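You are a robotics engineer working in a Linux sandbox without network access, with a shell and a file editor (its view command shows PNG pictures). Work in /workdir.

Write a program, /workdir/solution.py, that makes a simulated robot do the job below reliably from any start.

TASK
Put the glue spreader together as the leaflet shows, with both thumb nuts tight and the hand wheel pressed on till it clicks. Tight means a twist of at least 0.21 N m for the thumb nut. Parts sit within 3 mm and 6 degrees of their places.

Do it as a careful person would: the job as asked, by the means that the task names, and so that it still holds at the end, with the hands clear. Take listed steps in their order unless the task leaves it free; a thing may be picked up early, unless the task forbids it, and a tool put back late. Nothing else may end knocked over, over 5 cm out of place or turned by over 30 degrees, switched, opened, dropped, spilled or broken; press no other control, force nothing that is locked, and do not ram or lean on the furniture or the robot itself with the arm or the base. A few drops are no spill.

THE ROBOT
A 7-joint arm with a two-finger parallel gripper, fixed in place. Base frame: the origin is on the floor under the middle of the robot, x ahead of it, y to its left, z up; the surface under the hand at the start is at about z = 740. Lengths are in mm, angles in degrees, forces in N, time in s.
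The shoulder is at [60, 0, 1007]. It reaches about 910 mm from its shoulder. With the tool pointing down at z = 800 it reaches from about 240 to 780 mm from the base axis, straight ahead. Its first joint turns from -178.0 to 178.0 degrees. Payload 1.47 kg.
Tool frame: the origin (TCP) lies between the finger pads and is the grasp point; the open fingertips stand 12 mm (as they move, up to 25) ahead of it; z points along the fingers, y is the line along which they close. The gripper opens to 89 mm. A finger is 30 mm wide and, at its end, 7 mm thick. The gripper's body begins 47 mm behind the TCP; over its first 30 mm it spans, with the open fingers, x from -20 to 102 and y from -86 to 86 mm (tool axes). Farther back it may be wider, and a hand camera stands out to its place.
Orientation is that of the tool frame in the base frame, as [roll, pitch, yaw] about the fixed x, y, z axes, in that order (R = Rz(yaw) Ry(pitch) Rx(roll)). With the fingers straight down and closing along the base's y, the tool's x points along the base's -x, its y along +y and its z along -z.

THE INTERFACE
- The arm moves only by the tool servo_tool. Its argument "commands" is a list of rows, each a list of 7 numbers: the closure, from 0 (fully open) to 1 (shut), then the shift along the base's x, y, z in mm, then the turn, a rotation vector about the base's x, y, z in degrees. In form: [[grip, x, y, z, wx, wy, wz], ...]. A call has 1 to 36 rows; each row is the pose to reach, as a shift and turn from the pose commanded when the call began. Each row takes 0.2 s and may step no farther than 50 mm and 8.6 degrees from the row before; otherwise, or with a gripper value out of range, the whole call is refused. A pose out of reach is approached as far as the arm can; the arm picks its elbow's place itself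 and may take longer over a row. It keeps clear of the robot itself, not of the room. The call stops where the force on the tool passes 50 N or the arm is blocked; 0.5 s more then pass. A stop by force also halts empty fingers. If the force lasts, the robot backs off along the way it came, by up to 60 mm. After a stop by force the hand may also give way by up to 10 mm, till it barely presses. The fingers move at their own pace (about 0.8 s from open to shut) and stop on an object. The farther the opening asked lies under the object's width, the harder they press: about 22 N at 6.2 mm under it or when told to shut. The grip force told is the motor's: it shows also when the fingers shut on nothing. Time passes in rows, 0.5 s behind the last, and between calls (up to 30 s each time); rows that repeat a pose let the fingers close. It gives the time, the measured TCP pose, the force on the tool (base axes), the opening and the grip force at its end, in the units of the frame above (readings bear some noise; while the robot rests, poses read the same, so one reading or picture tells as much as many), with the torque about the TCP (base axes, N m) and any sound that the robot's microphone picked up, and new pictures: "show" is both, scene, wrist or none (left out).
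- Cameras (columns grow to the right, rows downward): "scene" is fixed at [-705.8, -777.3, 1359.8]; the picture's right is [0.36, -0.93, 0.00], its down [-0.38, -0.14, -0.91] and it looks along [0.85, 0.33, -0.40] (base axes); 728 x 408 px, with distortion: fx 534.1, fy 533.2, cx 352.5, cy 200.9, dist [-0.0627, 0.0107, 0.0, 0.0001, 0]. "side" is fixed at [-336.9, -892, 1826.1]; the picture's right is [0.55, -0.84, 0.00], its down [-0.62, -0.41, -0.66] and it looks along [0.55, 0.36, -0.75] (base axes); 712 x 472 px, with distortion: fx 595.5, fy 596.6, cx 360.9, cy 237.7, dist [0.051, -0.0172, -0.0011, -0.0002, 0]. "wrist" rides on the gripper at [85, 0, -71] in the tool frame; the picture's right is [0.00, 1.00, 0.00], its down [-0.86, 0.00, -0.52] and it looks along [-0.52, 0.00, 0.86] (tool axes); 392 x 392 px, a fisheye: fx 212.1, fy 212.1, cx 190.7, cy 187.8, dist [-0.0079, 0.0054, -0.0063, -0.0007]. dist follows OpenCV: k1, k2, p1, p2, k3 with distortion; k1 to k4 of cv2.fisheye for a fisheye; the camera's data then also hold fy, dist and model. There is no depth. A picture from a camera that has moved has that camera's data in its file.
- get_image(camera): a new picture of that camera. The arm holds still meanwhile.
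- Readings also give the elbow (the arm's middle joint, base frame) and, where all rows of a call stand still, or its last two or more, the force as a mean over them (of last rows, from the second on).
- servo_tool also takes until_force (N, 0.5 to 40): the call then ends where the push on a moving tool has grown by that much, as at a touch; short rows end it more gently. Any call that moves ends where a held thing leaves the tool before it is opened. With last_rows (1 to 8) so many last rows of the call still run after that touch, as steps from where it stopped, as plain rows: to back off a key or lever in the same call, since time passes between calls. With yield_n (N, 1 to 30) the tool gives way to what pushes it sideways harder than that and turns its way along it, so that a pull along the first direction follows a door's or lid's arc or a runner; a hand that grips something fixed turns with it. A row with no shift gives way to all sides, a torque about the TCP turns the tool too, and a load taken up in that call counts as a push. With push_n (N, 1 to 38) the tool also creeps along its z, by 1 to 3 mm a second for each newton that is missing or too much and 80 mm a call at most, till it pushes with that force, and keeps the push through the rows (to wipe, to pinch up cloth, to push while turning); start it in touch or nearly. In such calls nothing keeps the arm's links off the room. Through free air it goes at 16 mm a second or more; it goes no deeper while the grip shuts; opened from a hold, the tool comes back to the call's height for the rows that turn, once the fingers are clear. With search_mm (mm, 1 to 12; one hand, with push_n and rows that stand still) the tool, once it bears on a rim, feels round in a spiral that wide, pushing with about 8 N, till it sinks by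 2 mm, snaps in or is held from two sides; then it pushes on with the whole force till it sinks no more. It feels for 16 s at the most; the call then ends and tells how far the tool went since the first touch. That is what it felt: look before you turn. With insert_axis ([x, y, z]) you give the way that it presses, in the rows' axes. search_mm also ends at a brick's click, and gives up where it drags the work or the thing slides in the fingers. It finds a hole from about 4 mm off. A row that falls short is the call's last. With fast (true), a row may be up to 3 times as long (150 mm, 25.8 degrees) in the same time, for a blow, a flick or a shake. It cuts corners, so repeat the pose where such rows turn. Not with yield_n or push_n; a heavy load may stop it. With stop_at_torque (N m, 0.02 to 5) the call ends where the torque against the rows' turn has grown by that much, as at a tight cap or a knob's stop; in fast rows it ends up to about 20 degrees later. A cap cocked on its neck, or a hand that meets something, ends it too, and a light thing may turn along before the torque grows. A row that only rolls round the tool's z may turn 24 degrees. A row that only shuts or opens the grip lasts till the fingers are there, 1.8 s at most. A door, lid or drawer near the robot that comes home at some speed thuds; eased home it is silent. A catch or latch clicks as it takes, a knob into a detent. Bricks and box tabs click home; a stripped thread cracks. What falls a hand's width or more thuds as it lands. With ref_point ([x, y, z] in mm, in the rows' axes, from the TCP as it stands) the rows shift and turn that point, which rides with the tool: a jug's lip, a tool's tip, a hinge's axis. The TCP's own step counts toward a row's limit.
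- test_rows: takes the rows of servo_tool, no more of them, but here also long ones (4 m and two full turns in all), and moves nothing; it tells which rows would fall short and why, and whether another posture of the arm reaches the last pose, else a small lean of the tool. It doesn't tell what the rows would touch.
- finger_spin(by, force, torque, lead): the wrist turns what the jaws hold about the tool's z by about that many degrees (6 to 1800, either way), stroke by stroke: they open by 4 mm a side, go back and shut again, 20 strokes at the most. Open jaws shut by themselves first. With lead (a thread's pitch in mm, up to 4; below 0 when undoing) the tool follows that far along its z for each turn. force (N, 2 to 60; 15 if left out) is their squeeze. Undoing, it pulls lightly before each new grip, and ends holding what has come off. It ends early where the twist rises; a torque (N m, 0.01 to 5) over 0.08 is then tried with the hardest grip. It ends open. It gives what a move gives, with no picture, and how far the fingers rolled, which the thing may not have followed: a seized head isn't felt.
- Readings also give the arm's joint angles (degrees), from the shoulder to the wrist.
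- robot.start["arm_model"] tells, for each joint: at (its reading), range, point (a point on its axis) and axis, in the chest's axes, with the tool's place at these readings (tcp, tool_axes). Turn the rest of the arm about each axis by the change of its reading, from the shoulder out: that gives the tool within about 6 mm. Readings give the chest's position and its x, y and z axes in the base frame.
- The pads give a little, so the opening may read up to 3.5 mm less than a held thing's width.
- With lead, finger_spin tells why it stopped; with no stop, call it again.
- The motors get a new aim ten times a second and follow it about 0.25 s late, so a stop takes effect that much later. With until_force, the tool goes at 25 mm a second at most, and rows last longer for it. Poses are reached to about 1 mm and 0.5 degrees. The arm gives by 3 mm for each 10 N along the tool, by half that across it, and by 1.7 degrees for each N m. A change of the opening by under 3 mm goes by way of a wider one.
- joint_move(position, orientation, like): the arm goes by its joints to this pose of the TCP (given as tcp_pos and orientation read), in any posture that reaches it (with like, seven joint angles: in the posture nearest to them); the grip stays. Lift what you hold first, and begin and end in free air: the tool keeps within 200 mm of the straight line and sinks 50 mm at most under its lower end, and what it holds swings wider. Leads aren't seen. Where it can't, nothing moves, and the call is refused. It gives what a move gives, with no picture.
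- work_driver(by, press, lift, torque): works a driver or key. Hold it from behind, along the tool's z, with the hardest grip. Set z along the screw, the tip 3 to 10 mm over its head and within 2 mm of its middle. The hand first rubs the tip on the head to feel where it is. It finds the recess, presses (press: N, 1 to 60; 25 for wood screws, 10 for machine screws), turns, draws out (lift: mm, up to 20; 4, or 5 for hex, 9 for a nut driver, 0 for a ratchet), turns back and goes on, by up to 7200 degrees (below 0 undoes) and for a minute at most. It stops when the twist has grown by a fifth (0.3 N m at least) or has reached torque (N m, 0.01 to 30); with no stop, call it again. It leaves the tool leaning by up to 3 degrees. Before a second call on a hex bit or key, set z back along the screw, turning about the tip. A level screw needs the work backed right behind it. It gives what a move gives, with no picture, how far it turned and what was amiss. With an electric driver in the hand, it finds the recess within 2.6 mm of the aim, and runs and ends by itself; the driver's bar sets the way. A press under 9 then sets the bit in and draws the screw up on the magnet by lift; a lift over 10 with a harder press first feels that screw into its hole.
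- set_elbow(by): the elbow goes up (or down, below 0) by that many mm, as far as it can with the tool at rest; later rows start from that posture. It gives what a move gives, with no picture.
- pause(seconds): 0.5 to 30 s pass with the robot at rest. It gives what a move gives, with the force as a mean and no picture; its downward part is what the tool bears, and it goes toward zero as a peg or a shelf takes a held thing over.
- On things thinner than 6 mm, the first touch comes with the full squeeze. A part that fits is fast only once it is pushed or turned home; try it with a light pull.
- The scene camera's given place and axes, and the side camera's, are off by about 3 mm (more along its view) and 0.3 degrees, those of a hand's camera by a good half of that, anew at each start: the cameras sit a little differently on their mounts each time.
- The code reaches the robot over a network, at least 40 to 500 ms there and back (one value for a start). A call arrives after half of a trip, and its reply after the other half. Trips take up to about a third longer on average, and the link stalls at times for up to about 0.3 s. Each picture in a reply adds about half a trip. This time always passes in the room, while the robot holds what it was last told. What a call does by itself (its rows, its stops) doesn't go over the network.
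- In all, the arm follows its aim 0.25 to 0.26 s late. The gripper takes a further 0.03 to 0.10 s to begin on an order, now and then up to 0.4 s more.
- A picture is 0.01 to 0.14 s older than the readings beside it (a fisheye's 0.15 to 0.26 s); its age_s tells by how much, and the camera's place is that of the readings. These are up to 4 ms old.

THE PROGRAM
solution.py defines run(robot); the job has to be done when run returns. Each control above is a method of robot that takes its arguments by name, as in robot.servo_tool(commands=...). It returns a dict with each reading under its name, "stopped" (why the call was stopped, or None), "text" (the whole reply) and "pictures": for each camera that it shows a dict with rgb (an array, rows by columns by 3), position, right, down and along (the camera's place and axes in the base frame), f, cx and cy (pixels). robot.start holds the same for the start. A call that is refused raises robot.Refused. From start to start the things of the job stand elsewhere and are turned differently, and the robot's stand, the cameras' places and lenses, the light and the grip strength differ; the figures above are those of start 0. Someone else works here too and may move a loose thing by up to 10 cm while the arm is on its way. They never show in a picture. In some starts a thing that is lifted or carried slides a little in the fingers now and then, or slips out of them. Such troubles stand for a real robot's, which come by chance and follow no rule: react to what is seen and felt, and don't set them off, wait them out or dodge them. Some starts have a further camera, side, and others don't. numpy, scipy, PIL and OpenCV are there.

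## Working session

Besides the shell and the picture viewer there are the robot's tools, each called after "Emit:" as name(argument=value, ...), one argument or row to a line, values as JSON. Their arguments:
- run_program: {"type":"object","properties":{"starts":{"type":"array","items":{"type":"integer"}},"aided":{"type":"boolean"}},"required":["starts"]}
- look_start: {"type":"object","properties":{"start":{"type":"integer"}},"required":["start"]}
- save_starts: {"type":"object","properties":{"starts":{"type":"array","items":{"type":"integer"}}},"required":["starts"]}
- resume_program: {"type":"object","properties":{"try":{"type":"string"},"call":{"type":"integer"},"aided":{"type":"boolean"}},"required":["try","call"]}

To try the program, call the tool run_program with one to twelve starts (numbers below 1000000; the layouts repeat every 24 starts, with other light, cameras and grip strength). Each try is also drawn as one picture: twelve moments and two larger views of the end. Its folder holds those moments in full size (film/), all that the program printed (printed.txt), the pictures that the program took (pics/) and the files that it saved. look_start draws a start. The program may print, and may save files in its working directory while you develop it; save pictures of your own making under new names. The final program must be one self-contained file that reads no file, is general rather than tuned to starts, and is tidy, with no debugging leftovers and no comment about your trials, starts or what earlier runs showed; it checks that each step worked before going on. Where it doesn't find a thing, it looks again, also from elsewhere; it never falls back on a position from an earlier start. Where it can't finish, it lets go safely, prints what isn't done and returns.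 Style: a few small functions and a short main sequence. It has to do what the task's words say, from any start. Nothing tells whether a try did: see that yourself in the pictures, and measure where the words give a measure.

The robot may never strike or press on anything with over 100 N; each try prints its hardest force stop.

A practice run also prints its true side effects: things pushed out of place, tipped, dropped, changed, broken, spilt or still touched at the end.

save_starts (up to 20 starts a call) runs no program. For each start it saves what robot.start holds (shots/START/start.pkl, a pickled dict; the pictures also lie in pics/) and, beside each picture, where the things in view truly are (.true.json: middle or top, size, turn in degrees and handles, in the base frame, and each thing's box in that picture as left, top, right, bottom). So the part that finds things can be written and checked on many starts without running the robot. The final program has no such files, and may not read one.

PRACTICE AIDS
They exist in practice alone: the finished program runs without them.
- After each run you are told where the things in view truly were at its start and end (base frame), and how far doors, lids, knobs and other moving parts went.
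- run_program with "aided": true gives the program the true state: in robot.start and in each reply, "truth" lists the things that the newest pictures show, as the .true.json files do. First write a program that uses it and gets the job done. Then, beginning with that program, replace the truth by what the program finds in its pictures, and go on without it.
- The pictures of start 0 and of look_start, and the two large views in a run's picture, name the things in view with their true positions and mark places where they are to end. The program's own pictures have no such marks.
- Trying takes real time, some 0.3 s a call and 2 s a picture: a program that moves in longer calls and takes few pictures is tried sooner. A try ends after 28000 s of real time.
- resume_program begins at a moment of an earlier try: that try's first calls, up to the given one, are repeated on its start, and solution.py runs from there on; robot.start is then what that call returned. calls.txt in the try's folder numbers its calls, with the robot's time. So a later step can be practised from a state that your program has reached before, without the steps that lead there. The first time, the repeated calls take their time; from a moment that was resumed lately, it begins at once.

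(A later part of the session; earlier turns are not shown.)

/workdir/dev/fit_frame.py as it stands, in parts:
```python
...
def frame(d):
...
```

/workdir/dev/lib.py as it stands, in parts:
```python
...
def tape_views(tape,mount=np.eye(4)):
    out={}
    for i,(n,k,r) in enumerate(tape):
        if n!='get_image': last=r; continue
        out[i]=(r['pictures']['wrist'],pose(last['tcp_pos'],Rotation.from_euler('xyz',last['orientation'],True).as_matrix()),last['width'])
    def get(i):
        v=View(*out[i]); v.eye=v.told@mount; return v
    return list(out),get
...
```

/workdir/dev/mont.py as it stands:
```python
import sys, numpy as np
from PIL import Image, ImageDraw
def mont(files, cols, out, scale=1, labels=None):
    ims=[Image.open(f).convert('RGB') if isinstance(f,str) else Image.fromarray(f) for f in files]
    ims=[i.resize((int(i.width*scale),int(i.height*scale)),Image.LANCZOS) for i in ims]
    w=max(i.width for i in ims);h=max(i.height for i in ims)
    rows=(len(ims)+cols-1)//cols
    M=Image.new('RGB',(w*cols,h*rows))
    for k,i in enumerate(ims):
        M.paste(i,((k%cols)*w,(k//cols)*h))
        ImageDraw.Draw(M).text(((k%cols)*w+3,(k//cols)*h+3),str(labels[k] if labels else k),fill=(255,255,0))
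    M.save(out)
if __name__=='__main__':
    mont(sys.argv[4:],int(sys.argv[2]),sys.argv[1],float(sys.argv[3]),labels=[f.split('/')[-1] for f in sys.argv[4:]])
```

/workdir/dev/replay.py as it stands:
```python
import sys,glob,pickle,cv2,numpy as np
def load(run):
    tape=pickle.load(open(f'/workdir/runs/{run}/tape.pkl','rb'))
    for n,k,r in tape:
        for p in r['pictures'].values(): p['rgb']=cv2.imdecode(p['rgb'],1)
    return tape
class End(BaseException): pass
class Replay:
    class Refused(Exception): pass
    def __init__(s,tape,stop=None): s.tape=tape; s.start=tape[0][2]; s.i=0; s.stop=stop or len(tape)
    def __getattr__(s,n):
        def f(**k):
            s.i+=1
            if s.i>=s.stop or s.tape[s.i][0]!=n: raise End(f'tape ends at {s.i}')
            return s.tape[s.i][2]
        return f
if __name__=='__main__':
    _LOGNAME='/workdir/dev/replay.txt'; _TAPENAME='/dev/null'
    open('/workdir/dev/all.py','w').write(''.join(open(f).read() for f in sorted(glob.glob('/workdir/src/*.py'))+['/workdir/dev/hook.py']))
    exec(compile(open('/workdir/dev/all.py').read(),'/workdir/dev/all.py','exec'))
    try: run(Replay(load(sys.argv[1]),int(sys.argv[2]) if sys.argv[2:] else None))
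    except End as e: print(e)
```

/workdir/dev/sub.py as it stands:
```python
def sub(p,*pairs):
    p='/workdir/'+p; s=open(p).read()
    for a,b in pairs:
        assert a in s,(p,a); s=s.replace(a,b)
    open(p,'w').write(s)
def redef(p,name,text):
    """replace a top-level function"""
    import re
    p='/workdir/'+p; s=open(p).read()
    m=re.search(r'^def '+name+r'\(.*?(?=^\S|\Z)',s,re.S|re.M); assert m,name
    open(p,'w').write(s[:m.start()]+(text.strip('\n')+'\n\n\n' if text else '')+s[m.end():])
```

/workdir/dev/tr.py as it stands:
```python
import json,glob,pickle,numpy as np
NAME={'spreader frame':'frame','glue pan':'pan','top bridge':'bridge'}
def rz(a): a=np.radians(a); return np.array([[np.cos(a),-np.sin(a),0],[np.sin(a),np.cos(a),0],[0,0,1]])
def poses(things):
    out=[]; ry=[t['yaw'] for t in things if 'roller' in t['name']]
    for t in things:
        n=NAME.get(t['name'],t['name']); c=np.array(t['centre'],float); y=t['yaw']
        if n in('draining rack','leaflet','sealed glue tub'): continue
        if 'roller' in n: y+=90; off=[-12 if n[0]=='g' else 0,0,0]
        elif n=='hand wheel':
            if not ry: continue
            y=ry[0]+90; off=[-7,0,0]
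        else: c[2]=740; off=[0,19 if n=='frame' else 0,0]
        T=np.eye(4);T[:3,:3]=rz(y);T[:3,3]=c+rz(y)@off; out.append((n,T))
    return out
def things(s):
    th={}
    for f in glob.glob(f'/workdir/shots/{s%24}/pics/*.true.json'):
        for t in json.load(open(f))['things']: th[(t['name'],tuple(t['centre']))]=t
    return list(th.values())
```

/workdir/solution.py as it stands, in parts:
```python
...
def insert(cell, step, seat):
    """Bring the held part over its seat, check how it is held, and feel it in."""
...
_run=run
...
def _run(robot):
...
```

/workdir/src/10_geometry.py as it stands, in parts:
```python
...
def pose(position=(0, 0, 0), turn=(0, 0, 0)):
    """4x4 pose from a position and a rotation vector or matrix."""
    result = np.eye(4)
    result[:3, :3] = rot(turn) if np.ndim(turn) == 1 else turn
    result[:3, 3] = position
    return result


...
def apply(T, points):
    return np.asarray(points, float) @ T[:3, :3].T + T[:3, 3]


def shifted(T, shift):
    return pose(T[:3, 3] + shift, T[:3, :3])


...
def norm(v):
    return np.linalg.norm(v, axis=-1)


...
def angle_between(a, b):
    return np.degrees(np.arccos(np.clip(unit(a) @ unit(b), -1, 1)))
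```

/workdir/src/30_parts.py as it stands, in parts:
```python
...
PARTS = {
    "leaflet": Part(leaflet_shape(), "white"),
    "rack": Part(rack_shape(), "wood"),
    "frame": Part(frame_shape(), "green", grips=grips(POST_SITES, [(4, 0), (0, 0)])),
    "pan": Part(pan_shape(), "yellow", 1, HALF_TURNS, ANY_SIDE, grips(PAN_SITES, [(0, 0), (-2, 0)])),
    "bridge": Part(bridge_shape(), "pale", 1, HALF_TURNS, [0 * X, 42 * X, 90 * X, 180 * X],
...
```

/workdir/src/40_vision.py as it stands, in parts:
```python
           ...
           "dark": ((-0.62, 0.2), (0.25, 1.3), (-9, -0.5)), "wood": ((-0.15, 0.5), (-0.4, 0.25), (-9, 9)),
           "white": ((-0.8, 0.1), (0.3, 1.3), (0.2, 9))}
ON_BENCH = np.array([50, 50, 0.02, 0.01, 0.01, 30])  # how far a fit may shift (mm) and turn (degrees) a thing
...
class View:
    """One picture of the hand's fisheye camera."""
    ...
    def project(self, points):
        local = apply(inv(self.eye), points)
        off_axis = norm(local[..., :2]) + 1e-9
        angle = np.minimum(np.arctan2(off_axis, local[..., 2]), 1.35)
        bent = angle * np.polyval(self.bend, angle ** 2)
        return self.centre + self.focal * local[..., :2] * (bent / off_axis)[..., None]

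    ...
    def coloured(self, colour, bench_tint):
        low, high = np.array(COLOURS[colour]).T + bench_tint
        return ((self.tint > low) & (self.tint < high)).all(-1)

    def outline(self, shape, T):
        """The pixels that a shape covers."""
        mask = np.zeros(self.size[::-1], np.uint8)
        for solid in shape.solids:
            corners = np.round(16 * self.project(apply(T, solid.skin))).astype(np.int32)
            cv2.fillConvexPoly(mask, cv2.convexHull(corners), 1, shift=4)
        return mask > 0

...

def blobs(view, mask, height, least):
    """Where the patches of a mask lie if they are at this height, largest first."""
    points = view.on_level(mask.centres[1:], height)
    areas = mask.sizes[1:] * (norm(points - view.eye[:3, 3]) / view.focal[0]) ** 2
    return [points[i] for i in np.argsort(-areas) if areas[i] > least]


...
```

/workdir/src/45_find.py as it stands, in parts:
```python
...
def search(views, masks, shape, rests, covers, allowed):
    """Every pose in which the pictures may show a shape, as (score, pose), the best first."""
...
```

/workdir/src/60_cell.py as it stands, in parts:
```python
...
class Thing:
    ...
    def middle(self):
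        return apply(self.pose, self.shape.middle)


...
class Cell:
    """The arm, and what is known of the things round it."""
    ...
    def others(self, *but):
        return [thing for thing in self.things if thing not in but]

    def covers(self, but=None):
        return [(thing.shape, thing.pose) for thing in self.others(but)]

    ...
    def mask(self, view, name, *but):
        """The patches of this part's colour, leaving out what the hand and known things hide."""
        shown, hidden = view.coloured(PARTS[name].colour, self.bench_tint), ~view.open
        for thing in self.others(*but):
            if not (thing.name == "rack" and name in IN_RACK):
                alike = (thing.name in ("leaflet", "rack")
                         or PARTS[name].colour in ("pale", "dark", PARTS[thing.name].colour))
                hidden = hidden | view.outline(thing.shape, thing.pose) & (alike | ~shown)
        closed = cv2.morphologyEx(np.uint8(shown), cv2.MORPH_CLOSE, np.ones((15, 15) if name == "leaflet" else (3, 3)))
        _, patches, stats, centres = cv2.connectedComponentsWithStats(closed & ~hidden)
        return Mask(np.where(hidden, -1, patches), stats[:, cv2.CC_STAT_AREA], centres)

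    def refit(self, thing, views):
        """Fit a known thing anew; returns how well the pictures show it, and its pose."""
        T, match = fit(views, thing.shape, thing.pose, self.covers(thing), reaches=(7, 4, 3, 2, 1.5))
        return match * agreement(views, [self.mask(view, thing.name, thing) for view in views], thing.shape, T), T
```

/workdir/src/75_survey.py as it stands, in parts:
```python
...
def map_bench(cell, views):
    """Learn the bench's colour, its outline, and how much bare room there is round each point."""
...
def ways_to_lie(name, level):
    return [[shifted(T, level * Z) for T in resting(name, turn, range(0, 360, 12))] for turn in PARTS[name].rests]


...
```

View /workdir/m.png

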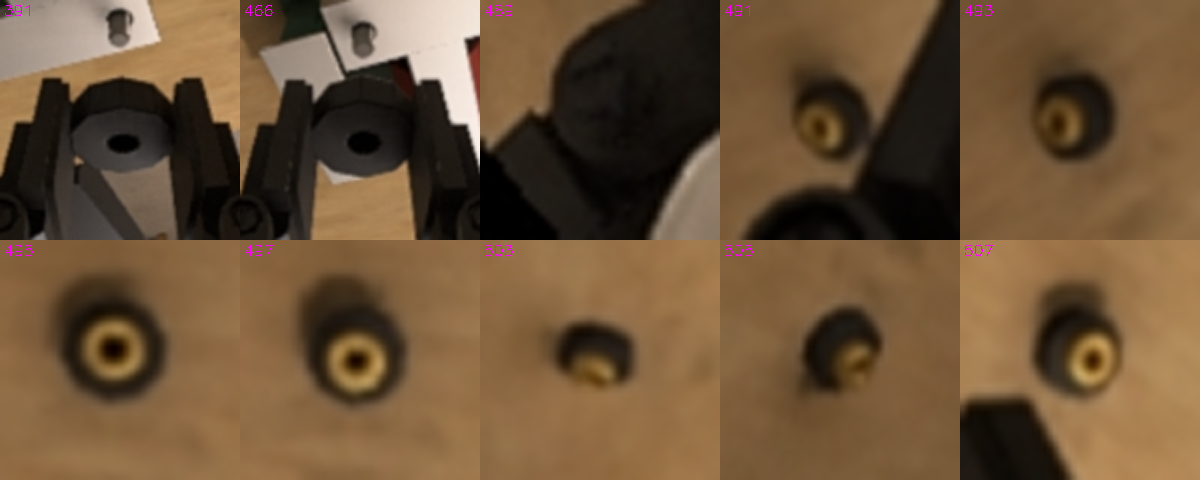

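```bash
cd /workdir && export OMP_NUM_THREADS=1 OPENBLAS_NUM_THREADS=1; cat > dev/nuts.py <<'EOF'
import sys,glob,re,pickle,numpy as np
for d in sorted(sum((glob.glob(f'/workdir/runs/{a}*') for a in sys.argv[1:]),[])):
    try: L=open(d+'/log.txt').read().split('\n')
    except FileNotFoundError: continue
    tape=pickle.load(open(d+'/tape.pkl','rb'))
    def nut(i,p):
        for j in range(i,i+1):
            c=[t for t in tape[j][2].get('truth') or [] if 'nut' in t['name'] and np.linalg.norm(np.array(t['centre'][:2])-p[:2])<25]
            if c: return '%d/%d'%(c[0]['centre'][2],c[0]['tilt'])
        return '-'
    for i,l in enumerate(L):
        if l.startswith('  held thumb'): held=re.search(r'shift \[(.*?)\]',l)[1].split()[2]
        if l.startswith('>> feel_in 9.5'):
            out=[]
            for m in L[i+1:]:
                if m.startswith(('>>','!!')): break
                if "'until_force': 5" in m:
                    k=int(re.search(r'#(\d+)',m)[1]); r=tape[k][2]; p=np.array(r['tcp_pos'])
                    end=tape[k-1][2]['tcp_pos'][2]+tape[k][1]['commands'][-1][3]; F=r['contact_force']
                    out.append('[L%.1f s%.1f z%.1f %s]'%(p[2]-end,np.hypot(*F[:2]),F[2],nut(k,p)))
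            print(d.split('/')[-1][:3],d.split('start')[-1],'h',held,*out,m[3:10],'up%.1f'%(tape[k+1][2]['tcp_pos'][2]-p[2]),nut(k+1,p))
EOF
python3 dev/nuts.py 022 024 026 027 028 034 035
```

```text
022 49 h 0.1 [L10.8 s0.6 z1.1 905/1] [L7.1 s1.1 z0.5 901/0] release up-0.1 901/0
022 49 h 0.33 [L6.9 s1.1 z1.2 901/0] release up0.0 901/0
022 52 h 1.77 [L9.0 s1.6 z1.0 905/0] [L6.2 s0.9 z0.6 901/0] release up-0.1 901/0
022 52 h -0.48 [L7.8 s0.2 z-0.1 901/0] release up-0.4 901/0
022 55 h 0.14 [L11.6 s1.5 z-0.2 905/1] [L7.1 s0.0 z-0.3 901/0] release up0.0 901/0
022 55 h -0.97 [L8.7 s0.9 z0.3 901/0] release up0.0 901/0
022 56 h 0.37 [L11.0 s2.5 z1.1 905/0] [L8.0 s0.5 z1.3 901/0] release up0.1 901/0
022 56 h 0.06 [L8.4 s1.2 z0.6 901/0] release up-0.1 901/0
022 59 h 0.22 [L7.3 s0.8 z0.4 901/0] release up0.0 901/0
022 59 h -0.55 [L8.6 s1.7 z0.0 901/0] release up-0.3 901/0
022 60 h -0.3 [L7.8 s0.5 z-0.1 901/0] release up-0.1 901/0
022 60 h -0. [L7.9 s0.6 z0.9 901/0] release up-0.1 901/0
022 64 h -0.07 [L11.2 s1.4 z1.5 905/1] [L8.3 s0.4 z-0.5 901/0] release up0.0 901/0
022 64 h 0.13 [L7.1 s2.2 z0.0 901/0] release up-0.3 901/0
022 69 h -1.23 [L9.1 s0.4 z0.7 901/0] release up-0.1 901/0
022 69 h -0.89 [L7.9 s1.4 z1.3 901/0] release up0.0 901/0
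024 73 h 0.07 [L11.1 s1.2 z0.1 906/3] [L8.7 s0.4 z0.3 903/4] release up0.2 901/0
024 73 h 0.05 [L7.7 s0.6 z0.5 901/0] release up0.0 901/0
024 76 h 0.17 [L7.3 s0.1 z-1.6 901/0] release up0.0 901/0
024 76 h -0.25 [L11.9 s1.3 z0.4 906/0] [L7.1 s0.4 z1.0 901/0] release up0.1 901/0
024 79 h -0.51 [L11.4 s0.5 z0.6 905/1] [L7.8 s1.2 z1.1 901/0] release up0.0 901/0
024 79 h -1.17 [L8.5 s0.8 z0.6 901/0] release up0.0 901/0
024 80 h 0.77 [L11.1 s0.9 z1.4 906/0] [L7.2 s0.6 z-0.1 901/0] release up-0.1 901/0
024 80 h -0.19 [L7.9 s1.0 z0.6 901/0] release up0.0 901/0
024 83 h 0.77 [L11.1 s0.6 z0.3 906/0] [L11.7 s1.0 z0.8 906/0] [L11.2 s0.6 z0.1 906/0] [L7.5 s0.9 z1.1 901/0] release up-0.4 901/0
024 83 h 0.33 [L7.2 s1.1 z-0.2 901/0] release up0.0 901/0
024 84 h 0.1 [L7.6 s0.4 z0.3 901/0] release up0.0 901/0
024 84 h -1.44 [L9.1 s1.0 z-0.3 901/0] release up-0.1 901/0
024 85 h -0.78 [L8.3 s0.1 z1.2 901/0] release up0.1 901/0
024 85 h 0.22 [L11.7 s0.9 z1.7 906/1] [L11.8 s1.7 z0.7 905/0] [L7.8 s0.4 z0.5 901/0] release up0.0 901/0
024 86 h -0.27 [L12.2 s1.0 z0.2 906/0] [L11.7 s0.7 z0.4 905/0] [L12.0 s0.4 z0.5 906/0] [L7.8 s0.9 z0.7 901/0] release up0.0 901/0
024 86 h -0.59 [L11.9 s0.6 z0.9 905/0] [L7.7 s0.7 z-0.7 901/0] release up0.2 901/0
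024 88 h 0.31 [L6.7 s0.4 z-0.1 901/0] release up-0.1 901/0
024 88 h -0.26 [L7.9 s0.1 z0.0 901/0] release up0.1 901/0
024 92 h 0.13 [L7.6 s0.3 z-0.1 901/0] release up-0.2 901/0
024 92 h 0.51 [L6.4 s1.1 z0.0 901/0] release up-0.1 901/0
024 93 h 0.13 [L6.9 s1.6 z0.0 901/0] release up0.1 901/0
024 93 h -0.6 [L11.8 s0.5 z1.4 905/0] [L12.0 s0.9 z-0.1 905/0] [L11.6 s0.9 z0.7 906/1] [L8.5 s3.0 z1.5 901/0] release up-0.5 901/0
024 94 h 0.06 [L7.4 s1.6 z-0.1 901/0] release up0.3 901/0
024 94 h 0.49 [L6.5 s1.7 z0.3 901/0] release up0.0 901/0
026 100 h 0.15 [L11.8 s1.9 z0.6 906/1] [L12.3 s0.5 z0.5 906/0] [L7.6 s1.1 z-1.1 901/0] release up-0.2 901/0
026 100 h -0.34 [L8.0 s1.6 z0.6 901/0] release up0.0 901/0
026 106 h 0.62 [L11.2 s0.5 z-0.2 905/0] [L7.9 s0.1 z0.1 901/0] release up-0.1 901/0
026 106 h 0.45 [L6.9 s0.6 z1.0 901/0] release up0.0 901/0
026 116 h 0.11 [L7.1 s0.6 z-0.1 901/0] release up0.0 901/0
026 116 h 0.66 [L10.5 s1.0 z0.4 905/0] [L7.1 s0.5 z-0.3 901/0] release up0.0 901/0
026 97 h 0.58 [L6.6 s0.7 z1.2 901/0] release up0.2 901/0
026 97 h 0.95 [L6.5 s0.7 z-0.3 901/0] release up0.1 901/0
027 105 h 0.49 [L6.7 s0.1 z1.0 901/0] release up0.0 901/0
027 105 h -0.41 [L11.4 s2.8 z-0.2 905/0] [L8.9 s0.9 z-0.3 901/0] release up-0.1 901/0
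027 118 h 3.01 [L8.3 s0.4 z0.7 901/0] release up-0.1 901/0
027 118 h 0.44 [L7.3 s0.4 z0.1 901/0] release up0.0 901/0
028 121 h -0.37 [L7.4 s0.8 z0.9 -] release up0.0 -
028 121 h -0.83 [L9.0 s0.9 z0.0 -] release up-0.1 -
028 138 h -0.97 [L9.2 s0.6 z-0.1 -] release up0.0 -
028 138 h 0.33 [L7.7 s0.6 z-0.4 -] release up0.2 -
028 140 h 0.1 [L8.1 s2.6 z-0.7 -] release up-0.1 -
028 140 h -0.26 [L7.9 s1.2 z-0.1 -] release up0.4 -
034 144 h 0.26 [L7.7 s0.5 z-0.1 -] release up-0.1 -
034 144 h -0.66 [L8.4 s1.0 z0.1 -] release up0.0 -
034 146 h -0.15 [L8.1 s2.0 z0.6 -] release up-0.1 -
034 146 h 0.25 [L6.8 s3.9 z0.6 -] release up0.1 -
034 147 h -1.08 [L8.5 s0.7 z0.5 -] release up0.1 -
034 147 h -0.21 [L7.4 s1.0 z0.9 -] release up0.0 -
034 148 h -0.49 [L8.0 s0.4 z0.3 -] release up0.0 -
034 148 h 0.07 [L7.0 s3.3 z0.9 -] release up0.0 -
034 149 h -0.1 [L7.3 s0.6 z0.8 -] release up0.0 -
034 149 h 0.3 [L7.7 s0.4 z-0.3 -] release up0.0 -
034 150 h 0.24 [L11.0 s1.6 z0.1 -] [L10.1 s0.9 z-0.3 -] [L11.2 s0.4 z0.7 -] [L8.0 s0.7 z0.3 -] release up-0.1 -
034 150 h 0.61 [L7.4 s0.6 z-0.1 -] release up0.0 -
034 151 h 0.58 [L7.1 s1.0 z0.6 -] release up-0.2 -
034 151 h -1.45 [L8.9 s0.2 z0.8 -] release up0.1 -
034 152 h -0.15 [L12.3 s1.1 z0.1 -] [L12.7 s0.6 z0.8 -] [L12.2 s0.6 z1.7 -] [L11.3 s0.6 z0.7 -] [L8.6 s0.5 z-0.4 -] release up0.0 -
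034 152 h -0.34 [L7.9 s0.9 z0.0 -] release up-0.1 -
034 153 h 0.05 [L8.0 s0.4 z-0.8 -] release up0.2 -
034 153 h 0.21 [L7.4 s0.7 z0.2 -] release up-0.1 -
034 154 h 0.36 [L11.8 s0.6 z-0.2 -] [L7.9 s1.2 z-0.1 -] release up0.0 -
034 154 h 0.41 [L6.5 s1.5 z-0.9 -] release up0.1 -
034 155 h 0.13 [L7.6 s1.1 z-0.2 -] release up-0.1 -
034 155 h -0.35 [L7.8 s2.0 z0.9 -] release up-0.1 -
034 158 h -0.03 [L7.1 s1.9 z0.2 -] release up-0.3 -
034 158 h 0.06 [L11.7 s1.0 z0.5 -] [L12.7 s0.6 z0.9 -] [L8.2 s0.7 z-0.3 -] release up-0.1 -
035 146 h 0.03 [L7.9 s1.5 z0.3 901/0] release up0.0 901/0
035 146 h 0.98 [L8.3 s3.6 z-0.4 903/0] release up2.0 901/45
035 154 h 0.47 [L10.8 s0.6 z-0.2 905/1] [L10.7 s0.7 z0.5 905/2] [L7.3 s0.6 z-1.3 901/0] release up0.0 901/0
035 154 h 0.39 [L7.5 s0.2 z-0.5 901/0] release up-0.3 901/0
035 158 h -0.71 [L11.5 s1.8 z-0.8 905/0] [L8.7 s0.2 z0.6 901/0] release up0.0 901/0
035 158 h -0.69 [L11.8 s0.4 z-1.0 905/1] [L8.5 s1.2 z-1.9 901/0] release up0.2 901/0
```

```bash
cd /workdir && export OMP_NUM_THREADS=1 OPENBLAS_NUM_THREADS=1; for f in runs/0[123]*/log.txt; do awk -v f=$f '/^>> inspect/{n=$3" "$4} /inspected \[/{print n, $NF}' $f; done | sed 's/ [0-9]* \([0-9]*\)$/ \1/' | awk '{t=$NF; $NF=""; print $0, int((t+22)/45)*45}' | sort | uniq -c; python3 - <<'EOF'
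exec(open('/workdir/dev/lib.py').read())
tape=load('035_start146')
import inspect as I; print(I.getsource(tape_views) if 0 else '')
V=tape_views(tape)
class R: start=tape[0][2]
cell=Cell(R); ids=[i for i in V if 484<i<498]; print(ids); map_bench(cell,[V[i] for i in ids[:6]]); print(cell.bench_tint)
rows=[]
for i in (491,493,495,497,503,507):
    v=V[i]; u=v.project(np.array((576,80,748.))).round().astype(int); s=np.s_[u[1]-15:u[1]+15,u[0]-15:u[0]+15]
    im=(v.light**(1/2.2)*255).astype(np.uint8)[s]
    t=v.tint[s]-cell.bench_tint
    ms=[im]+[np.dstack([v.coloured(c,cell.bench_tint)[s]*255]*3).astype(np.uint8) for c in('dark','yellow','wood')]
    rows.append(np.vstack([cv2.resize(m,(180,180),interpolation=0) for m in ms]))
    if i in(493,497): print(i,'\n',t[15,5:25].T)
cv2.imwrite('/workdir/m.png',np.hstack(rows)[...,::-1])
EOF
```

```text
     18 brass bearing  0
      1 brass bearing  180
      4 brass bearing  90
      4 bridge  0
     12 pan  0
      4 tall bearing  0
      2 tall bearing  90
     13 thumb nut  0
      1 thumb nut  180
Traceback (most recent call last):
  File "<stdin>", line 6, in <module>
TypeError: '<' not supported between instances of 'int' and 'list'
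```

View /workdir/m.png

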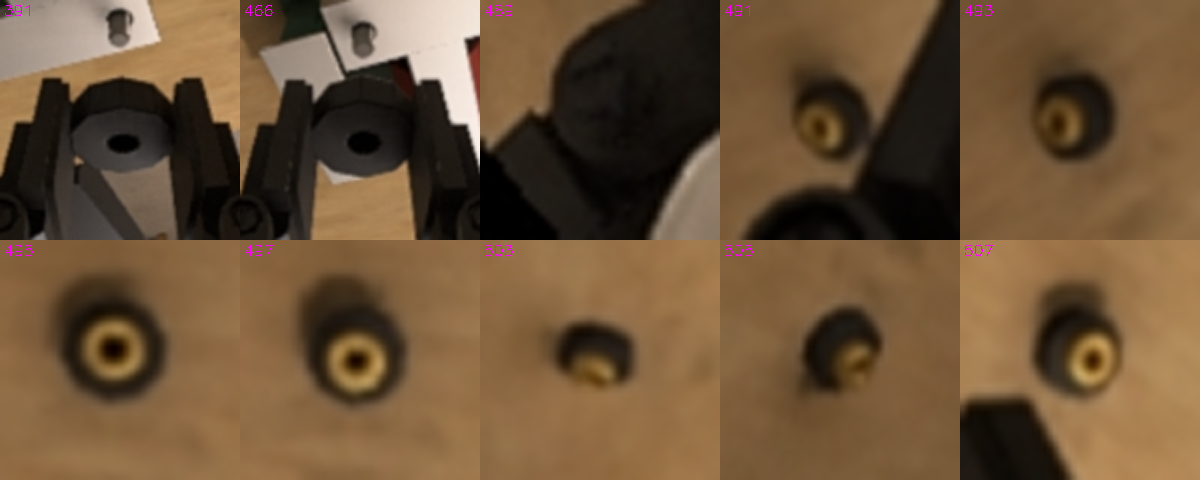

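```bash
cd /workdir && export OMP_NUM_THREADS=1 OPENBLAS_NUM_THREADS=1; tail -8 dev/lib.py; grep -l "tilt 1[678]" runs/0[123]*/log.txt | while read f; do awk -v f=$f '/^>> inspect/{n=$3} /inspected \[/{if(n=="thumb"&&$NF>30)print f,NR,$0}' $f; done;  python3 - <<'EOF'
exec(open('/workdir/dev/lib.py').read())
tape=load('035_start146')
def views(tape):
    out={}
    for i,(n,k,r) in enumerate(tape):
        if n!='get_image': last=r; continue
        T=pose(last["tcp_pos"], Rotation.from_euler("xyz", last["orientation"], True).as_matrix())
        if 484<i<510: out[i]=View(r['pictures']['wrist'],T,last['width'])
    return out
V=views(tape)
class R: start=tape[0][2]
cell=Cell(R); ids=[i for i in V if 484<i<498]; print(ids); map_bench(cell,[V[i] for i in ids[:6]]); print(cell.bench_tint)
rows=[]
for i in (491,493,495,497,503,507):
    v=V[i]; u=v.project(np.array((576,80,748.))).round().astype(int); s=np.s_[u[1]-15:u[1]+15,u[0]-15:u[0]+15]
    im=(v.light**(1/2.2)*255).astype(np.uint8)[s]
    t=v.tint[s]-cell.bench_tint
    ms=[im]+[np.dstack([v.coloured(c,cell.bench_tint)[s]*255]*3).astype(np.uint8) for c in('dark','yellow','wood')]
    rows.append(np.vstack([cv2.resize(m,(180,180),interpolation=0) for m in ms]))
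    if i in(493,497): print(i,'\n',t[15,5:25].T)
cv2.imwrite('/workdir/m2.png',np.hstack(rows)[...,::-1])
EOF
```

```text
def cell_of(b,tape):
    r=Dummy(); r.start=tape[0][2]; c=Cell(r); c.mount=b['mount']; c.bench_tint=b['tint']; c.bench=b['bench']
    for n,T,f,h in b['things']:
        t=Thing(n,T); t.fitted=f; c.things.append(t)
        if h: c.held=t
    c.frame=c.named('frame')[0]; c.grip=Grip(*b['grip']) if b['grip'] else None
    return c
def states(run,kind): return [s for s in pickle.load(open(f'/workdir/runs/{run}/states.pkl','rb')) if s['kind']==kind]
runs/022_start59/log.txt 561   inspected [534.1  500.75 757.  ] tilt 180
[487, 489, 491, 493, 495, 497]
[ 0.61 -0.99 -1.86]
493 
 [[ 0.03  0.04  0.09  0.12  0.06  0.13  0.32  0.22  0.07  0.01  0.04  0.07 -0.11 -0.27 -0.14 -0.04 -0.05 -0.04 -0.01  0.01]
 [-0.02 -0.03 -0.16 -0.35 -0.35 -0.51 -0.72 -0.61 -0.45 -0.35 -0.36 -0.26  0.29  0.52  0.4   0.22  0.21  0.16  0.09  0.04]
 [-0.61 -0.73 -1.05 -1.25 -1.06 -1.4  -2.02 -1.55 -0.73 -0.53 -1.06 -2.06 -2.71 -2.81 -2.81 -1.95 -0.99 -0.53 -0.39 -0.36]]
497 
 [[-0.03 -0.03  0.    0.01 -0.04 -0.06 -0.04  0.02  0.15  0.3   0.21  0.05 -0.06 -0.11 -0.09 -0.03 -0.06 -0.1  -0.09 -0.05]
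 [ 0.21  0.24  0.2  -0.09 -0.2  -0.2  -0.3  -0.47 -0.62 -0.55 -0.75 -0.59 -0.31 -0.15 -0.15 -0.13  0.18  0.24  0.21  0.13]
 [-0.51 -1.17 -2.12 -2.19 -1.01 -0.13  0.07 -0.35 -1.34 -2.3  -1.7  -0.53  0.24  0.36 -0.3  -1.43 -1.64 -0.91 -0.32 -0.1 ]]
```

View /workdir/m2.png

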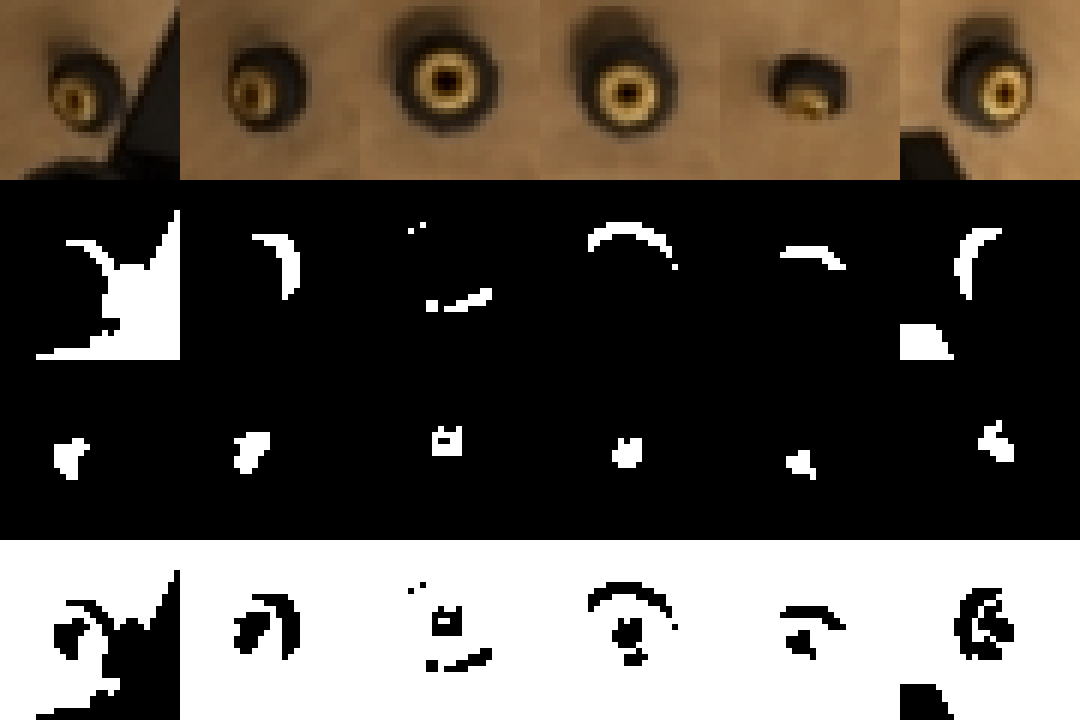

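```bash
cd /workdir && export OMP_NUM_THREADS=1 OPENBLAS_NUM_THREADS=1; cat dev/surv.py | head -40; cat > dev/grab.py <<'EOF'
"""replay a tape and save the arguments of find_astray / inspect (close views) for a part"""
import sys,glob,pickle,copy,numpy as np
sys.path.insert(0,'/workdir/dev')
from replay import *
run_,name=sys.argv[1:3]
_LOGNAME='/dev/null'; _TAPENAME='/dev/null'
exec(compile(open(f'/workdir/runs/{run_}/solution.py').read().split('_CELLS=[]')[0],'sol','exec'))
OUT=[]
def snap(kind,cell,views,*a):
    OUT.append(dict(kind=kind,args=a,call=R.i,tint=cell.bench_tint,bench=cell.bench,things=[(t.name,t.pose.copy(),t.fitted) for t in cell.things],views=[{k:v for k,v in w.__dict__.items() if k!='pixels'} for w in views]))
_fa=find_astray
def find_astray(cell,n,views,level):
    if n==name and level==0:
        snap('astray',cell,views,level)
        if len(OUT)>=int(sys.argv[3]): raise End()
    global _N; _N=n
    return _fa(cell,n,views,level)
_in=inspect
def inspect(cell,n,rough,level):
    global _A; _A=(n,rough,level); return _in(cell,n,rough,level)
_cv=close_views
def close_views(cell,p):
    v=_cv(cell,p)
    if _A[0]==name and _A[2]==0: snap('inspect',cell,v,*_A[1:])
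    return v
R=Replay(load(run_))
try: _run(R)
except End as e: print(e)
pickle.dump(OUT,open(f'/tmp/grab_{run_}.pkl','wb')); print(run_,[(o['kind'],o['call']) for o in OUT])
EOF
(timeout 500 python3 dev/grab.py 035_start146 "thumb nut" 7 & timeout 500 python3 dev/grab.py 022_start59 "thumb nut" 7; wait)
```

```text
"""all surveys of the tapes: (run, picture numbers, number of fitted parts)"""
import re
def all_surveys(*prefixes):
    for d in sorted(sum((glob.glob(f'/workdir/runs/{p}*') for p in prefixes),[])):
        if not os.path.exists(d+'/tape.pkl'): continue
        L=open(d+'/log.txt').read().split('\n'); first=True
        for a,l in enumerate(L):
            if not l.startswith('>> survey'): continue
            pics=[]; b=a+1
            while b<len(L) and not re.match(r'>> (?!find_|inspect)|!! |  mount|>> (find_|inspect)|  refit',L[b]):
                if L[b].endswith('picture'): pics.append(int(L[b].split()[0][1:]))
                b+=1
            c=next((j for j in range(a,len(L)) if L[j].startswith('  mount')),None)
            if c is None: continue
            m=[float(x) for x in re.findall(r'-?\d+\.\d*(?:e-?\d+)?',L[c])]
            e=next(j for j in range(c+1,len(L)) if not re.match(r'   [a-z]',L[j]))
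            yield d.split('/')[-1],pics,sum('FITTED' in x for x in L[c:e]),pose(m[:3],m[3:6]),first
            first=False
Setback: the brass bearing is not where it was.Traceback (most recent call last):
  File "/workdir/dev/grab.py", line 27, in <module>
    try: _run(R)
         ~~~~^^^
  File "sol", line 1421, in run
  File "sol", line 1483, in f
  File "sol", line 1110, in survey
  File "sol", line 1094, in take_stock
  File "/workdir/dev/grab.py", line 17, in find_astray
    return _fa(cell,n,views,level)
  File "sol", line 1483, in f
  File "sol", line 1064, in find_astray
TypeError: inspect() takes 4 positional arguments but 5 were given
```

```bash
cd /workdir && export OMP_NUM_THREADS=1 OPENBLAS_NUM_THREADS=1; cat > dev/nutfind.py <<'EOF'
exec(open('/workdir/dev/lib.py').read()); exec(open('/workdir/dev/surv.py').read())
def views(tape,ids,mount):
    out=[]
    for i in ids:
        last=next(r for n,k,r in tape[i::-1] if n!='get_image')
        T=pose(last["tcp_pos"], Rotation.from_euler("xyz", last["orientation"], True).as_matrix())
        v=View(tape[i][2]['pictures']['wrist'],T,last['width']); v.eye=v.told@mount; out.append(v)
    return out
def state(tape,L,a):
    class R: start=tape[0][2]
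    cell=Cell(R); c=next(j for j in range(a,len(L)) if L[j].startswith('  mount'))
    m=[float(x) for x in re.findall(r'-?\d+\.\d*',L[c])]; cell.mount=pose(m[:3],m[3:6])
    for l in L[c+1:]:
        g=re.match(r'   ([a-z ]+?) (FITTED)? \[(.*)\] (\S+) tilt (\d+)',l)
        if not g: break
        if g[1]=='thumb nut' and not g[2]: continue
        T=pose(turn=Z*float(g[4])); T=shifted(T,np.array(g[3].split(),float)-apply(T,PARTS[g[1]].shape.middle))
        cell.things.append(Thing(g[1],T)); cell.things[-1].fitted=bool(g[2])
    cell.frame=cell.things[0]; return cell
for run in sys.argv[1:]:
    tape=load(run); L=open(f'/workdir/runs/{run}/log.txt').read().split('\n'); done=0
    for a,l in enumerate(L):
        if l.startswith('>> survey'): s=a; first=True
        if l.startswith('>> find_astray thumb nut 0') and first and done<3:
            first=False; done+=1
            cell=state(tape,L,a); V=views(tape,[int(x.split()[0][1:]) for x in L[s:a] if x.endswith('picture')],cell.mount); map_bench(cell,V[:6])
            shape=PARTS['thumb nut'].shape
            f=search(V,[cell.mask(v,'thumb nut') for v in V],shape,sum(ways_to_lie('thumb nut',0),[]),cell.covers(),cell.on_bench)
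            seen=[]; 
            for sc,T in f:
                p=apply(T,shape.middle)
                if all(norm(p-q)>20 for _,q,_ in seen): seen.append((sc,p,angle_between(Z,T[:3,2])))
            print(run,'cands',*['%.2f %s t%d'%(sc,p.round(),t) for sc,p,t in seen[:3]],flush=True)
        if l.startswith('>> inspect thumb nut') and l.split()[-1] in('0','nut'):
            b=next(j for j in range(a,len(L)) if 'inspected' in L[j])
            if 'nothing' in L[b]: continue
            cell=state(tape,L,a); map_bench(cell,views(tape,[int(x.split()[0][1:]) for x in L[s:a] if x.endswith('picture')][:6],cell.mount))
            V=views(tape,[int(x.split()[0][1:]) for x in L[a:b] if x.endswith('picture')],cell.mount)
            p=np.array(re.search(r'\[(.*)\]',L[b])[1].split(),float); close_views=lambda c,q: V
            n=len(cell.things); inspect(cell,'thumb nut',pose((*p[:2],740)),0)
            if len(cell.things)>n:
                t=cell.things[-1]; print(run,'  inspect',t.middle.round(1),'t%d'%angle_between(Z,t.pose[:3,2]),'was',L[b].split('[')[1],'refit',*['%.2f'%cell.refit(t,[v])[0] for v in V],flush=True)
            else: print(run,'  inspect nothing, was',L[b])
EOF
(python3 dev/nutfind.py 035_start146 > /tmp/a1.txt 2>&1 & python3 dev/nutfind.py 022_start59 028_start138 027_start118 > /tmp/a2.txt 2>&1; wait); cat /tmp/a1.txt /tmp/a2.txt
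python3 - <<'EOF'
import sys; sys.path.insert(0,'dev')
from sub import sub
sub('src/40_vision.py',('''           "white": ((-0.8, 0.1), (0.3, 1.3), (0.2, 9))}''','''           "white": ((-0.8, 0.1), (0.3, 1.3), (0.2, 9)), "black": ((-9, 9), (-9, 9), (-9, -1.4))}'''))
sub('src/60_cell.py',('''~view.open
        for thing in self.others(*but):''','''~view.open
        if name == "thumb nut":  # its brass boss, where it shows, tints the dark knob round it
            close_by = cv2.dilate(np.uint8(shown), np.ones((17, 17))) > 0
            shown |= close_by & (view.coloured("yellow", self.bench_tint) | view.coloured("black", self.bench_tint))
        for thing in self.others(*but):'''))
EOF
echo AFTER; (python3 dev/nutfind.py 035_start146 > /tmp/b1.txt 2>&1 & python3 dev/nutfind.py 022_start59 028_start138 027_start118 > /tmp/b2.txt 2>&1; wait); cat /tmp/b1.txt /tmp/b2.txt
```

```text
035_start146 cands 0.30 [ 411. -153.  755.] t90 0.10 [ 931. -648.  754.] t90 0.00 [828. 456. 754.] t89
035_start146   inspect [ 405.4 -154.6  748.5] t0 was  405.45 -154.6   740.  ] tilt 0 refit 0.49 0.50 0.45 0.21
035_start146 cands 0.09 [ 933. -651.  754.] t89 0.00 [832. 456. 755.] t89
035_start146 cands 0.10 [ 932. -652.  754.] t89 0.00 [828. 454. 755.] t89
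022_start59 cands 0.08 [528. 497. 754.] t89 0.04 [ 832. -600.  748.] t0 0.00 [1081.  263.  754.] t90
022_start59   inspect [534.1 500.8 748.5] t179 was 534.1  500.75 757.  ] tilt 180 refit 0.21 0.33 0.29 0.22
022_start59 cands 0.25 [372. 310. 749.] t179 0.00 [1081.  267.  754.] t90
022_start59   inspect [373.5 309.3 748.5] t0 was 373.48 309.29 740.  ] tilt 0 refit 0.50 0.37 0.47 0.55
028_start138 cands 0.21 [482. 527. 755.] t89 0.09 [ 942. -448.  755.] t89 0.01 [ 695. -701.  749.] t179
028_start138   inspect [484.  524.5 748.5] t0 was 484.03 524.48 740.  ] tilt 0 refit 0.47 0.31 0.48 0.47
028_start138 cands 0.19 [545. 183. 755.] t89 0.05 [ 937. -450.  755.] t90 0.00 [1011.  118.  754.] t90
028_start138   inspect [545.5 179.5 749.1] t1 was 545.54 179.69 740.58] tilt 1 refit 0.46 0.44 0.44 0.53
027_start118 cands 0.45 [455. 242. 749.] t0 0.23 [439. 296. 754.] t89 0.02 [ 795. -643.  755.] t89
027_start118   inspect [455.2 241.1 748.5] t0 was 455.15 241.1  740.  ] tilt 0 refit 0.51 0.37 0.50 0.51
027_start118 cands 0.24 [438. 294. 754.] t89 0.02 [ 797. -644.  755.] t89
027_start118   inspect [441.2 297.  748.5] t0 was 441.2  296.99 740.  ] tilt 0 refit 0.50 0.35 0.48 0.56
AFTER
035_start146 cands 0.28 [ 411. -153.  755.] t90 0.18 [ 619. -160.  754.] t89 0.07 [ 951. -649.  748.] t0
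035_start146   inspect [ 405.4 -154.6  748.5] t0 was  405.45 -154.6   740.  ] tilt 0 refit 0.40 0.43 0.48 0.18
035_start146 cands 0.37 [577.  80. 748.] t179 0.33 [ 618. -160.  755.] t90 0.17 [ 680. -233.  754.] t90
035_start146 cands 0.39 [575.  81. 748.] t179 0.23 [ 616. -160.  754.] t89 0.07 [ 638. -158.  754.] t89
022_start59 cands 0.40 [533. 501. 748.] t179 0.09 [573. 163. 754.] t90 0.08 [526. 177. 754.] t89
022_start59   inspect [534.1 500.8 748.5] t179 was 534.1  500.75 757.  ] tilt 180 refit 0.33 0.55 0.48 0.39
022_start59 cands 0.46 [373. 310. 748.] t0 0.12 [547. 183. 755.] t90 0.07 [559.  31. 755.] t90
022_start59   inspect [373.5 309.3 748.5] t0 was 373.48 309.29 740.  ] tilt 0 refit 0.48 0.46 0.47 0.55
028_start138 cands 0.25 [486. 528. 754.] t89 0.11 [1037. -491.  754.] t89 0.08 [521.  68. 754.] t90
028_start138   inspect [484.  524.5 748.5] t0 was 484.03 524.48 740.  ] tilt 0 refit 0.46 0.36 0.49 0.46
028_start138 cands 0.31 [546. 179. 748.] t0 0.29 [1034. -485.  754.] t89 0.11 [ 984. -440.  754.] t89
028_start138   inspect [545.5 179.4 748.5] t0 was 545.54 179.69 740.58] tilt 1 refit 0.39 0.35 0.47 0.46
027_start118 cands 0.41 [455. 242. 749.] t0 0.21 [442. 298. 749.] t179 0.10 [1056. -408.  754.] t89
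027_start118   inspect [455.2 240.9 748.5] t0 was 455.15 241.1  740.  ] tilt 0 refit 0.48 0.45 0.32 0.48
027_start118 cands 0.50 [441. 297. 749.] t0 0.05 [699. -57. 754.] t90 0.04 [684.  95. 755.] t90
027_start118   inspect [441.2 297.  748.5] t0 was 441.2  296.99 740.  ] tilt 0 refit 0.46 0.43 0.51 0.55
```

```bash
cd /workdir && export OMP_NUM_THREADS=1 OPENBLAS_NUM_THREADS=1; python3 - <<'EOF'
import sys; sys.path.insert(0,'dev')
from sub import sub
sub('src/60_cell.py',('''            close_by = cv2.dilate(np.uint8(shown), np.ones((17, 17))) > 0
            shown |= close_by & (view.coloured("yellow", self.bench_tint) | view.coloured("black", self.bench_tint))
''','''            boss = view.coloured("yellow", self.bench_tint) & ~view.outline(self.frame.shape, self.frame.pose)
            shown |= near(shown) & near(boss) & (boss | view.coloured("black", self.bench_tint))
'''))
sub('src/45_find.py',('''def blobs(''','''def near(pixels):
    return cv2.dilate(np.uint8(pixels), np.ones((17, 17))) > 0


def blobs('''))
EOF
(python3 dev/nutfind.py 035_start146 > /tmp/b1.txt 2>&1 & python3 dev/nutfind.py 022_start59 028_start138 027_start118 > /tmp/b2.txt 2>&1; wait); cat /tmp/b1.txt /tmp/b2.txt
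sed -i 's/ & ~view.outline(self.frame.shape, self.frame.pose)$//' src/60_cell.py; echo "without the frame cut-out"
(python3 dev/nutfind.py 035_start146 > /tmp/b1.txt 2>&1 & python3 dev/nutfind.py 022_start59 028_start138 027_start118 > /tmp/b2.txt 2>&1; wait); cat /tmp/b1.txt /tmp/b2.txt | grep cands
```

```text
Traceback (most recent call last):
  File "/workdir/dev/nutfind.py", line 28, in <module>
    f=search(V,[cell.mask(v,'thumb nut') for v in V],shape,sum(ways_to_lie('thumb nut',0),[]),cell.covers(),cell.on_bench)
                ~~~~~~~~~^^^^^^^^^^^^^^^
  File "all", line 822, in mask
NameError: name 'near' is not defined
Traceback (most recent call last):
  File "/workdir/dev/nutfind.py", line 28, in <module>
    f=search(V,[cell.mask(v,'thumb nut') for v in V],shape,sum(ways_to_lie('thumb nut',0),[]),cell.covers(),cell.on_bench)
                ~~~~~~~~~^^^^^^^^^^^^^^^
  File "all", line 822, in mask
NameError: name 'near' is not defined
without the frame cut-outTraceback (most recent call last):
  File "<stdin>", line 8, in <module>
  File "/workdir/dev/sub.py", line 4, in sub
    assert a in s,(p,a); s=s.replace(a,b)
           ^^^^^^
AssertionError: ('/workdir/src/45_find.py', 'def blobs(')
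```

```bash
cd /workdir && export OMP_NUM_THREADS=1 OPENBLAS_NUM_THREADS=1; python3 - <<'EOF'
import sys; sys.path.insert(0,'dev')
from sub import sub
sub('src/40_vision.py',('''def blobs(''','''def near(pixels):
    return cv2.dilate(np.uint8(pixels), np.ones((17, 17))) > 0


def blobs('''))
EOF
sed -n '/def mask/,/return Mask/p' src/60_cell.py
(python3 dev/nutfind.py 035_start146 > /tmp/b1.txt 2>&1 & python3 dev/nutfind.py 022_start59 028_start138 027_start118 > /tmp/b2.txt 2>&1; wait); cat /tmp/b1.txt /tmp/b2.txt
```

```text
    def mask(self, view, name, *but):
        """The patches of this part's colour, leaving out what the hand and known things hide."""
        shown, hidden = view.coloured(PARTS[name].colour, self.bench_tint), ~view.open
        if name == "thumb nut":  # its brass boss, where it shows, tints the dark knob round it
            boss = view.coloured("yellow", self.bench_tint)
            shown |= near(shown) & near(boss) & (boss | view.coloured("black", self.bench_tint))
        for thing in self.others(*but):
            if not (thing.name == "rack" and name in IN_RACK):
                alike = (thing.name in ("leaflet", "rack")
                         or PARTS[name].colour in ("pale", "dark", PARTS[thing.name].colour))
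                hidden = hidden | view.outline(thing.shape, thing.pose) & (alike | ~shown)
        closed = cv2.morphologyEx(np.uint8(shown), cv2.MORPH_CLOSE, np.ones((15, 15) if name == "leaflet" else (3, 3)))
        _, patches, stats, centres = cv2.connectedComponentsWithStats(closed & ~hidden)
        return Mask(np.where(hidden, -1, patches), stats[:, cv2.CC_STAT_AREA], centres)
035_start146 cands 0.30 [ 411. -153.  755.] t90 0.10 [ 931. -648.  754.] t90 0.00 [828. 456. 754.] t89
035_start146   inspect [ 405.4 -154.6  748.5] t0 was  405.45 -154.6   740.  ] tilt 0 refit 0.49 0.50 0.45 0.21
035_start146 cands 0.27 [577.  80. 748.] t0 0.09 [ 933. -651.  754.] t89 0.00 [832. 456. 755.] t89
035_start146 cands 0.37 [575.  80. 748.] t179 0.10 [ 932. -652.  754.] t89 0.00 [828. 454. 755.] t89
022_start59 cands 0.40 [533. 501. 748.] t179 0.03 [ 781. -641.  749.] t0 0.03 [ 761. -601.  754.] t89
022_start59   inspect [534.1 500.8 748.5] t179 was 534.1  500.75 757.  ] tilt 180 refit 0.36 0.51 0.48 0.38
022_start59 cands 0.25 [372. 310. 749.] t179 0.00 [1081.  267.  754.] t90
022_start59   inspect [373.5 309.3 748.5] t0 was 373.48 309.29 740.  ] tilt 0 refit 0.50 0.44 0.47 0.55
028_start138 cands 0.21 [482. 527. 755.] t89 0.09 [ 942. -448.  755.] t89 0.02 [ 627. -702.  754.] t90
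028_start138   inspect [484.  524.5 748.5] t0 was 484.03 524.48 740.  ] tilt 0 refit 0.48 0.34 0.48 0.47
028_start138 cands 0.19 [545. 183. 755.] t89 0.05 [ 937. -450.  755.] t90 0.02 [ 629. -701.  754.] t90
028_start138   inspect [545.5 179.5 749.1] t1 was 545.54 179.69 740.58] tilt 1 refit 0.46 0.44 0.44 0.53
027_start118 cands 0.45 [455. 242. 749.] t0 0.23 [439. 296. 754.] t89 0.01 [ 710. -687.  755.] t89
027_start118   inspect [455.4 241.3 748.5] t0 was 455.15 241.1  740.  ] tilt 0 refit 0.50 0.43 0.50 0.51
027_start118 cands 0.24 [438. 294. 754.] t89 0.01 [ 720. -695.  749.] t0
027_start118   inspect [441.2 297.  748.5] t0 was 441.2  296.99 740.  ] tilt 0 refit 0.50 0.41 0.48 0.56
```

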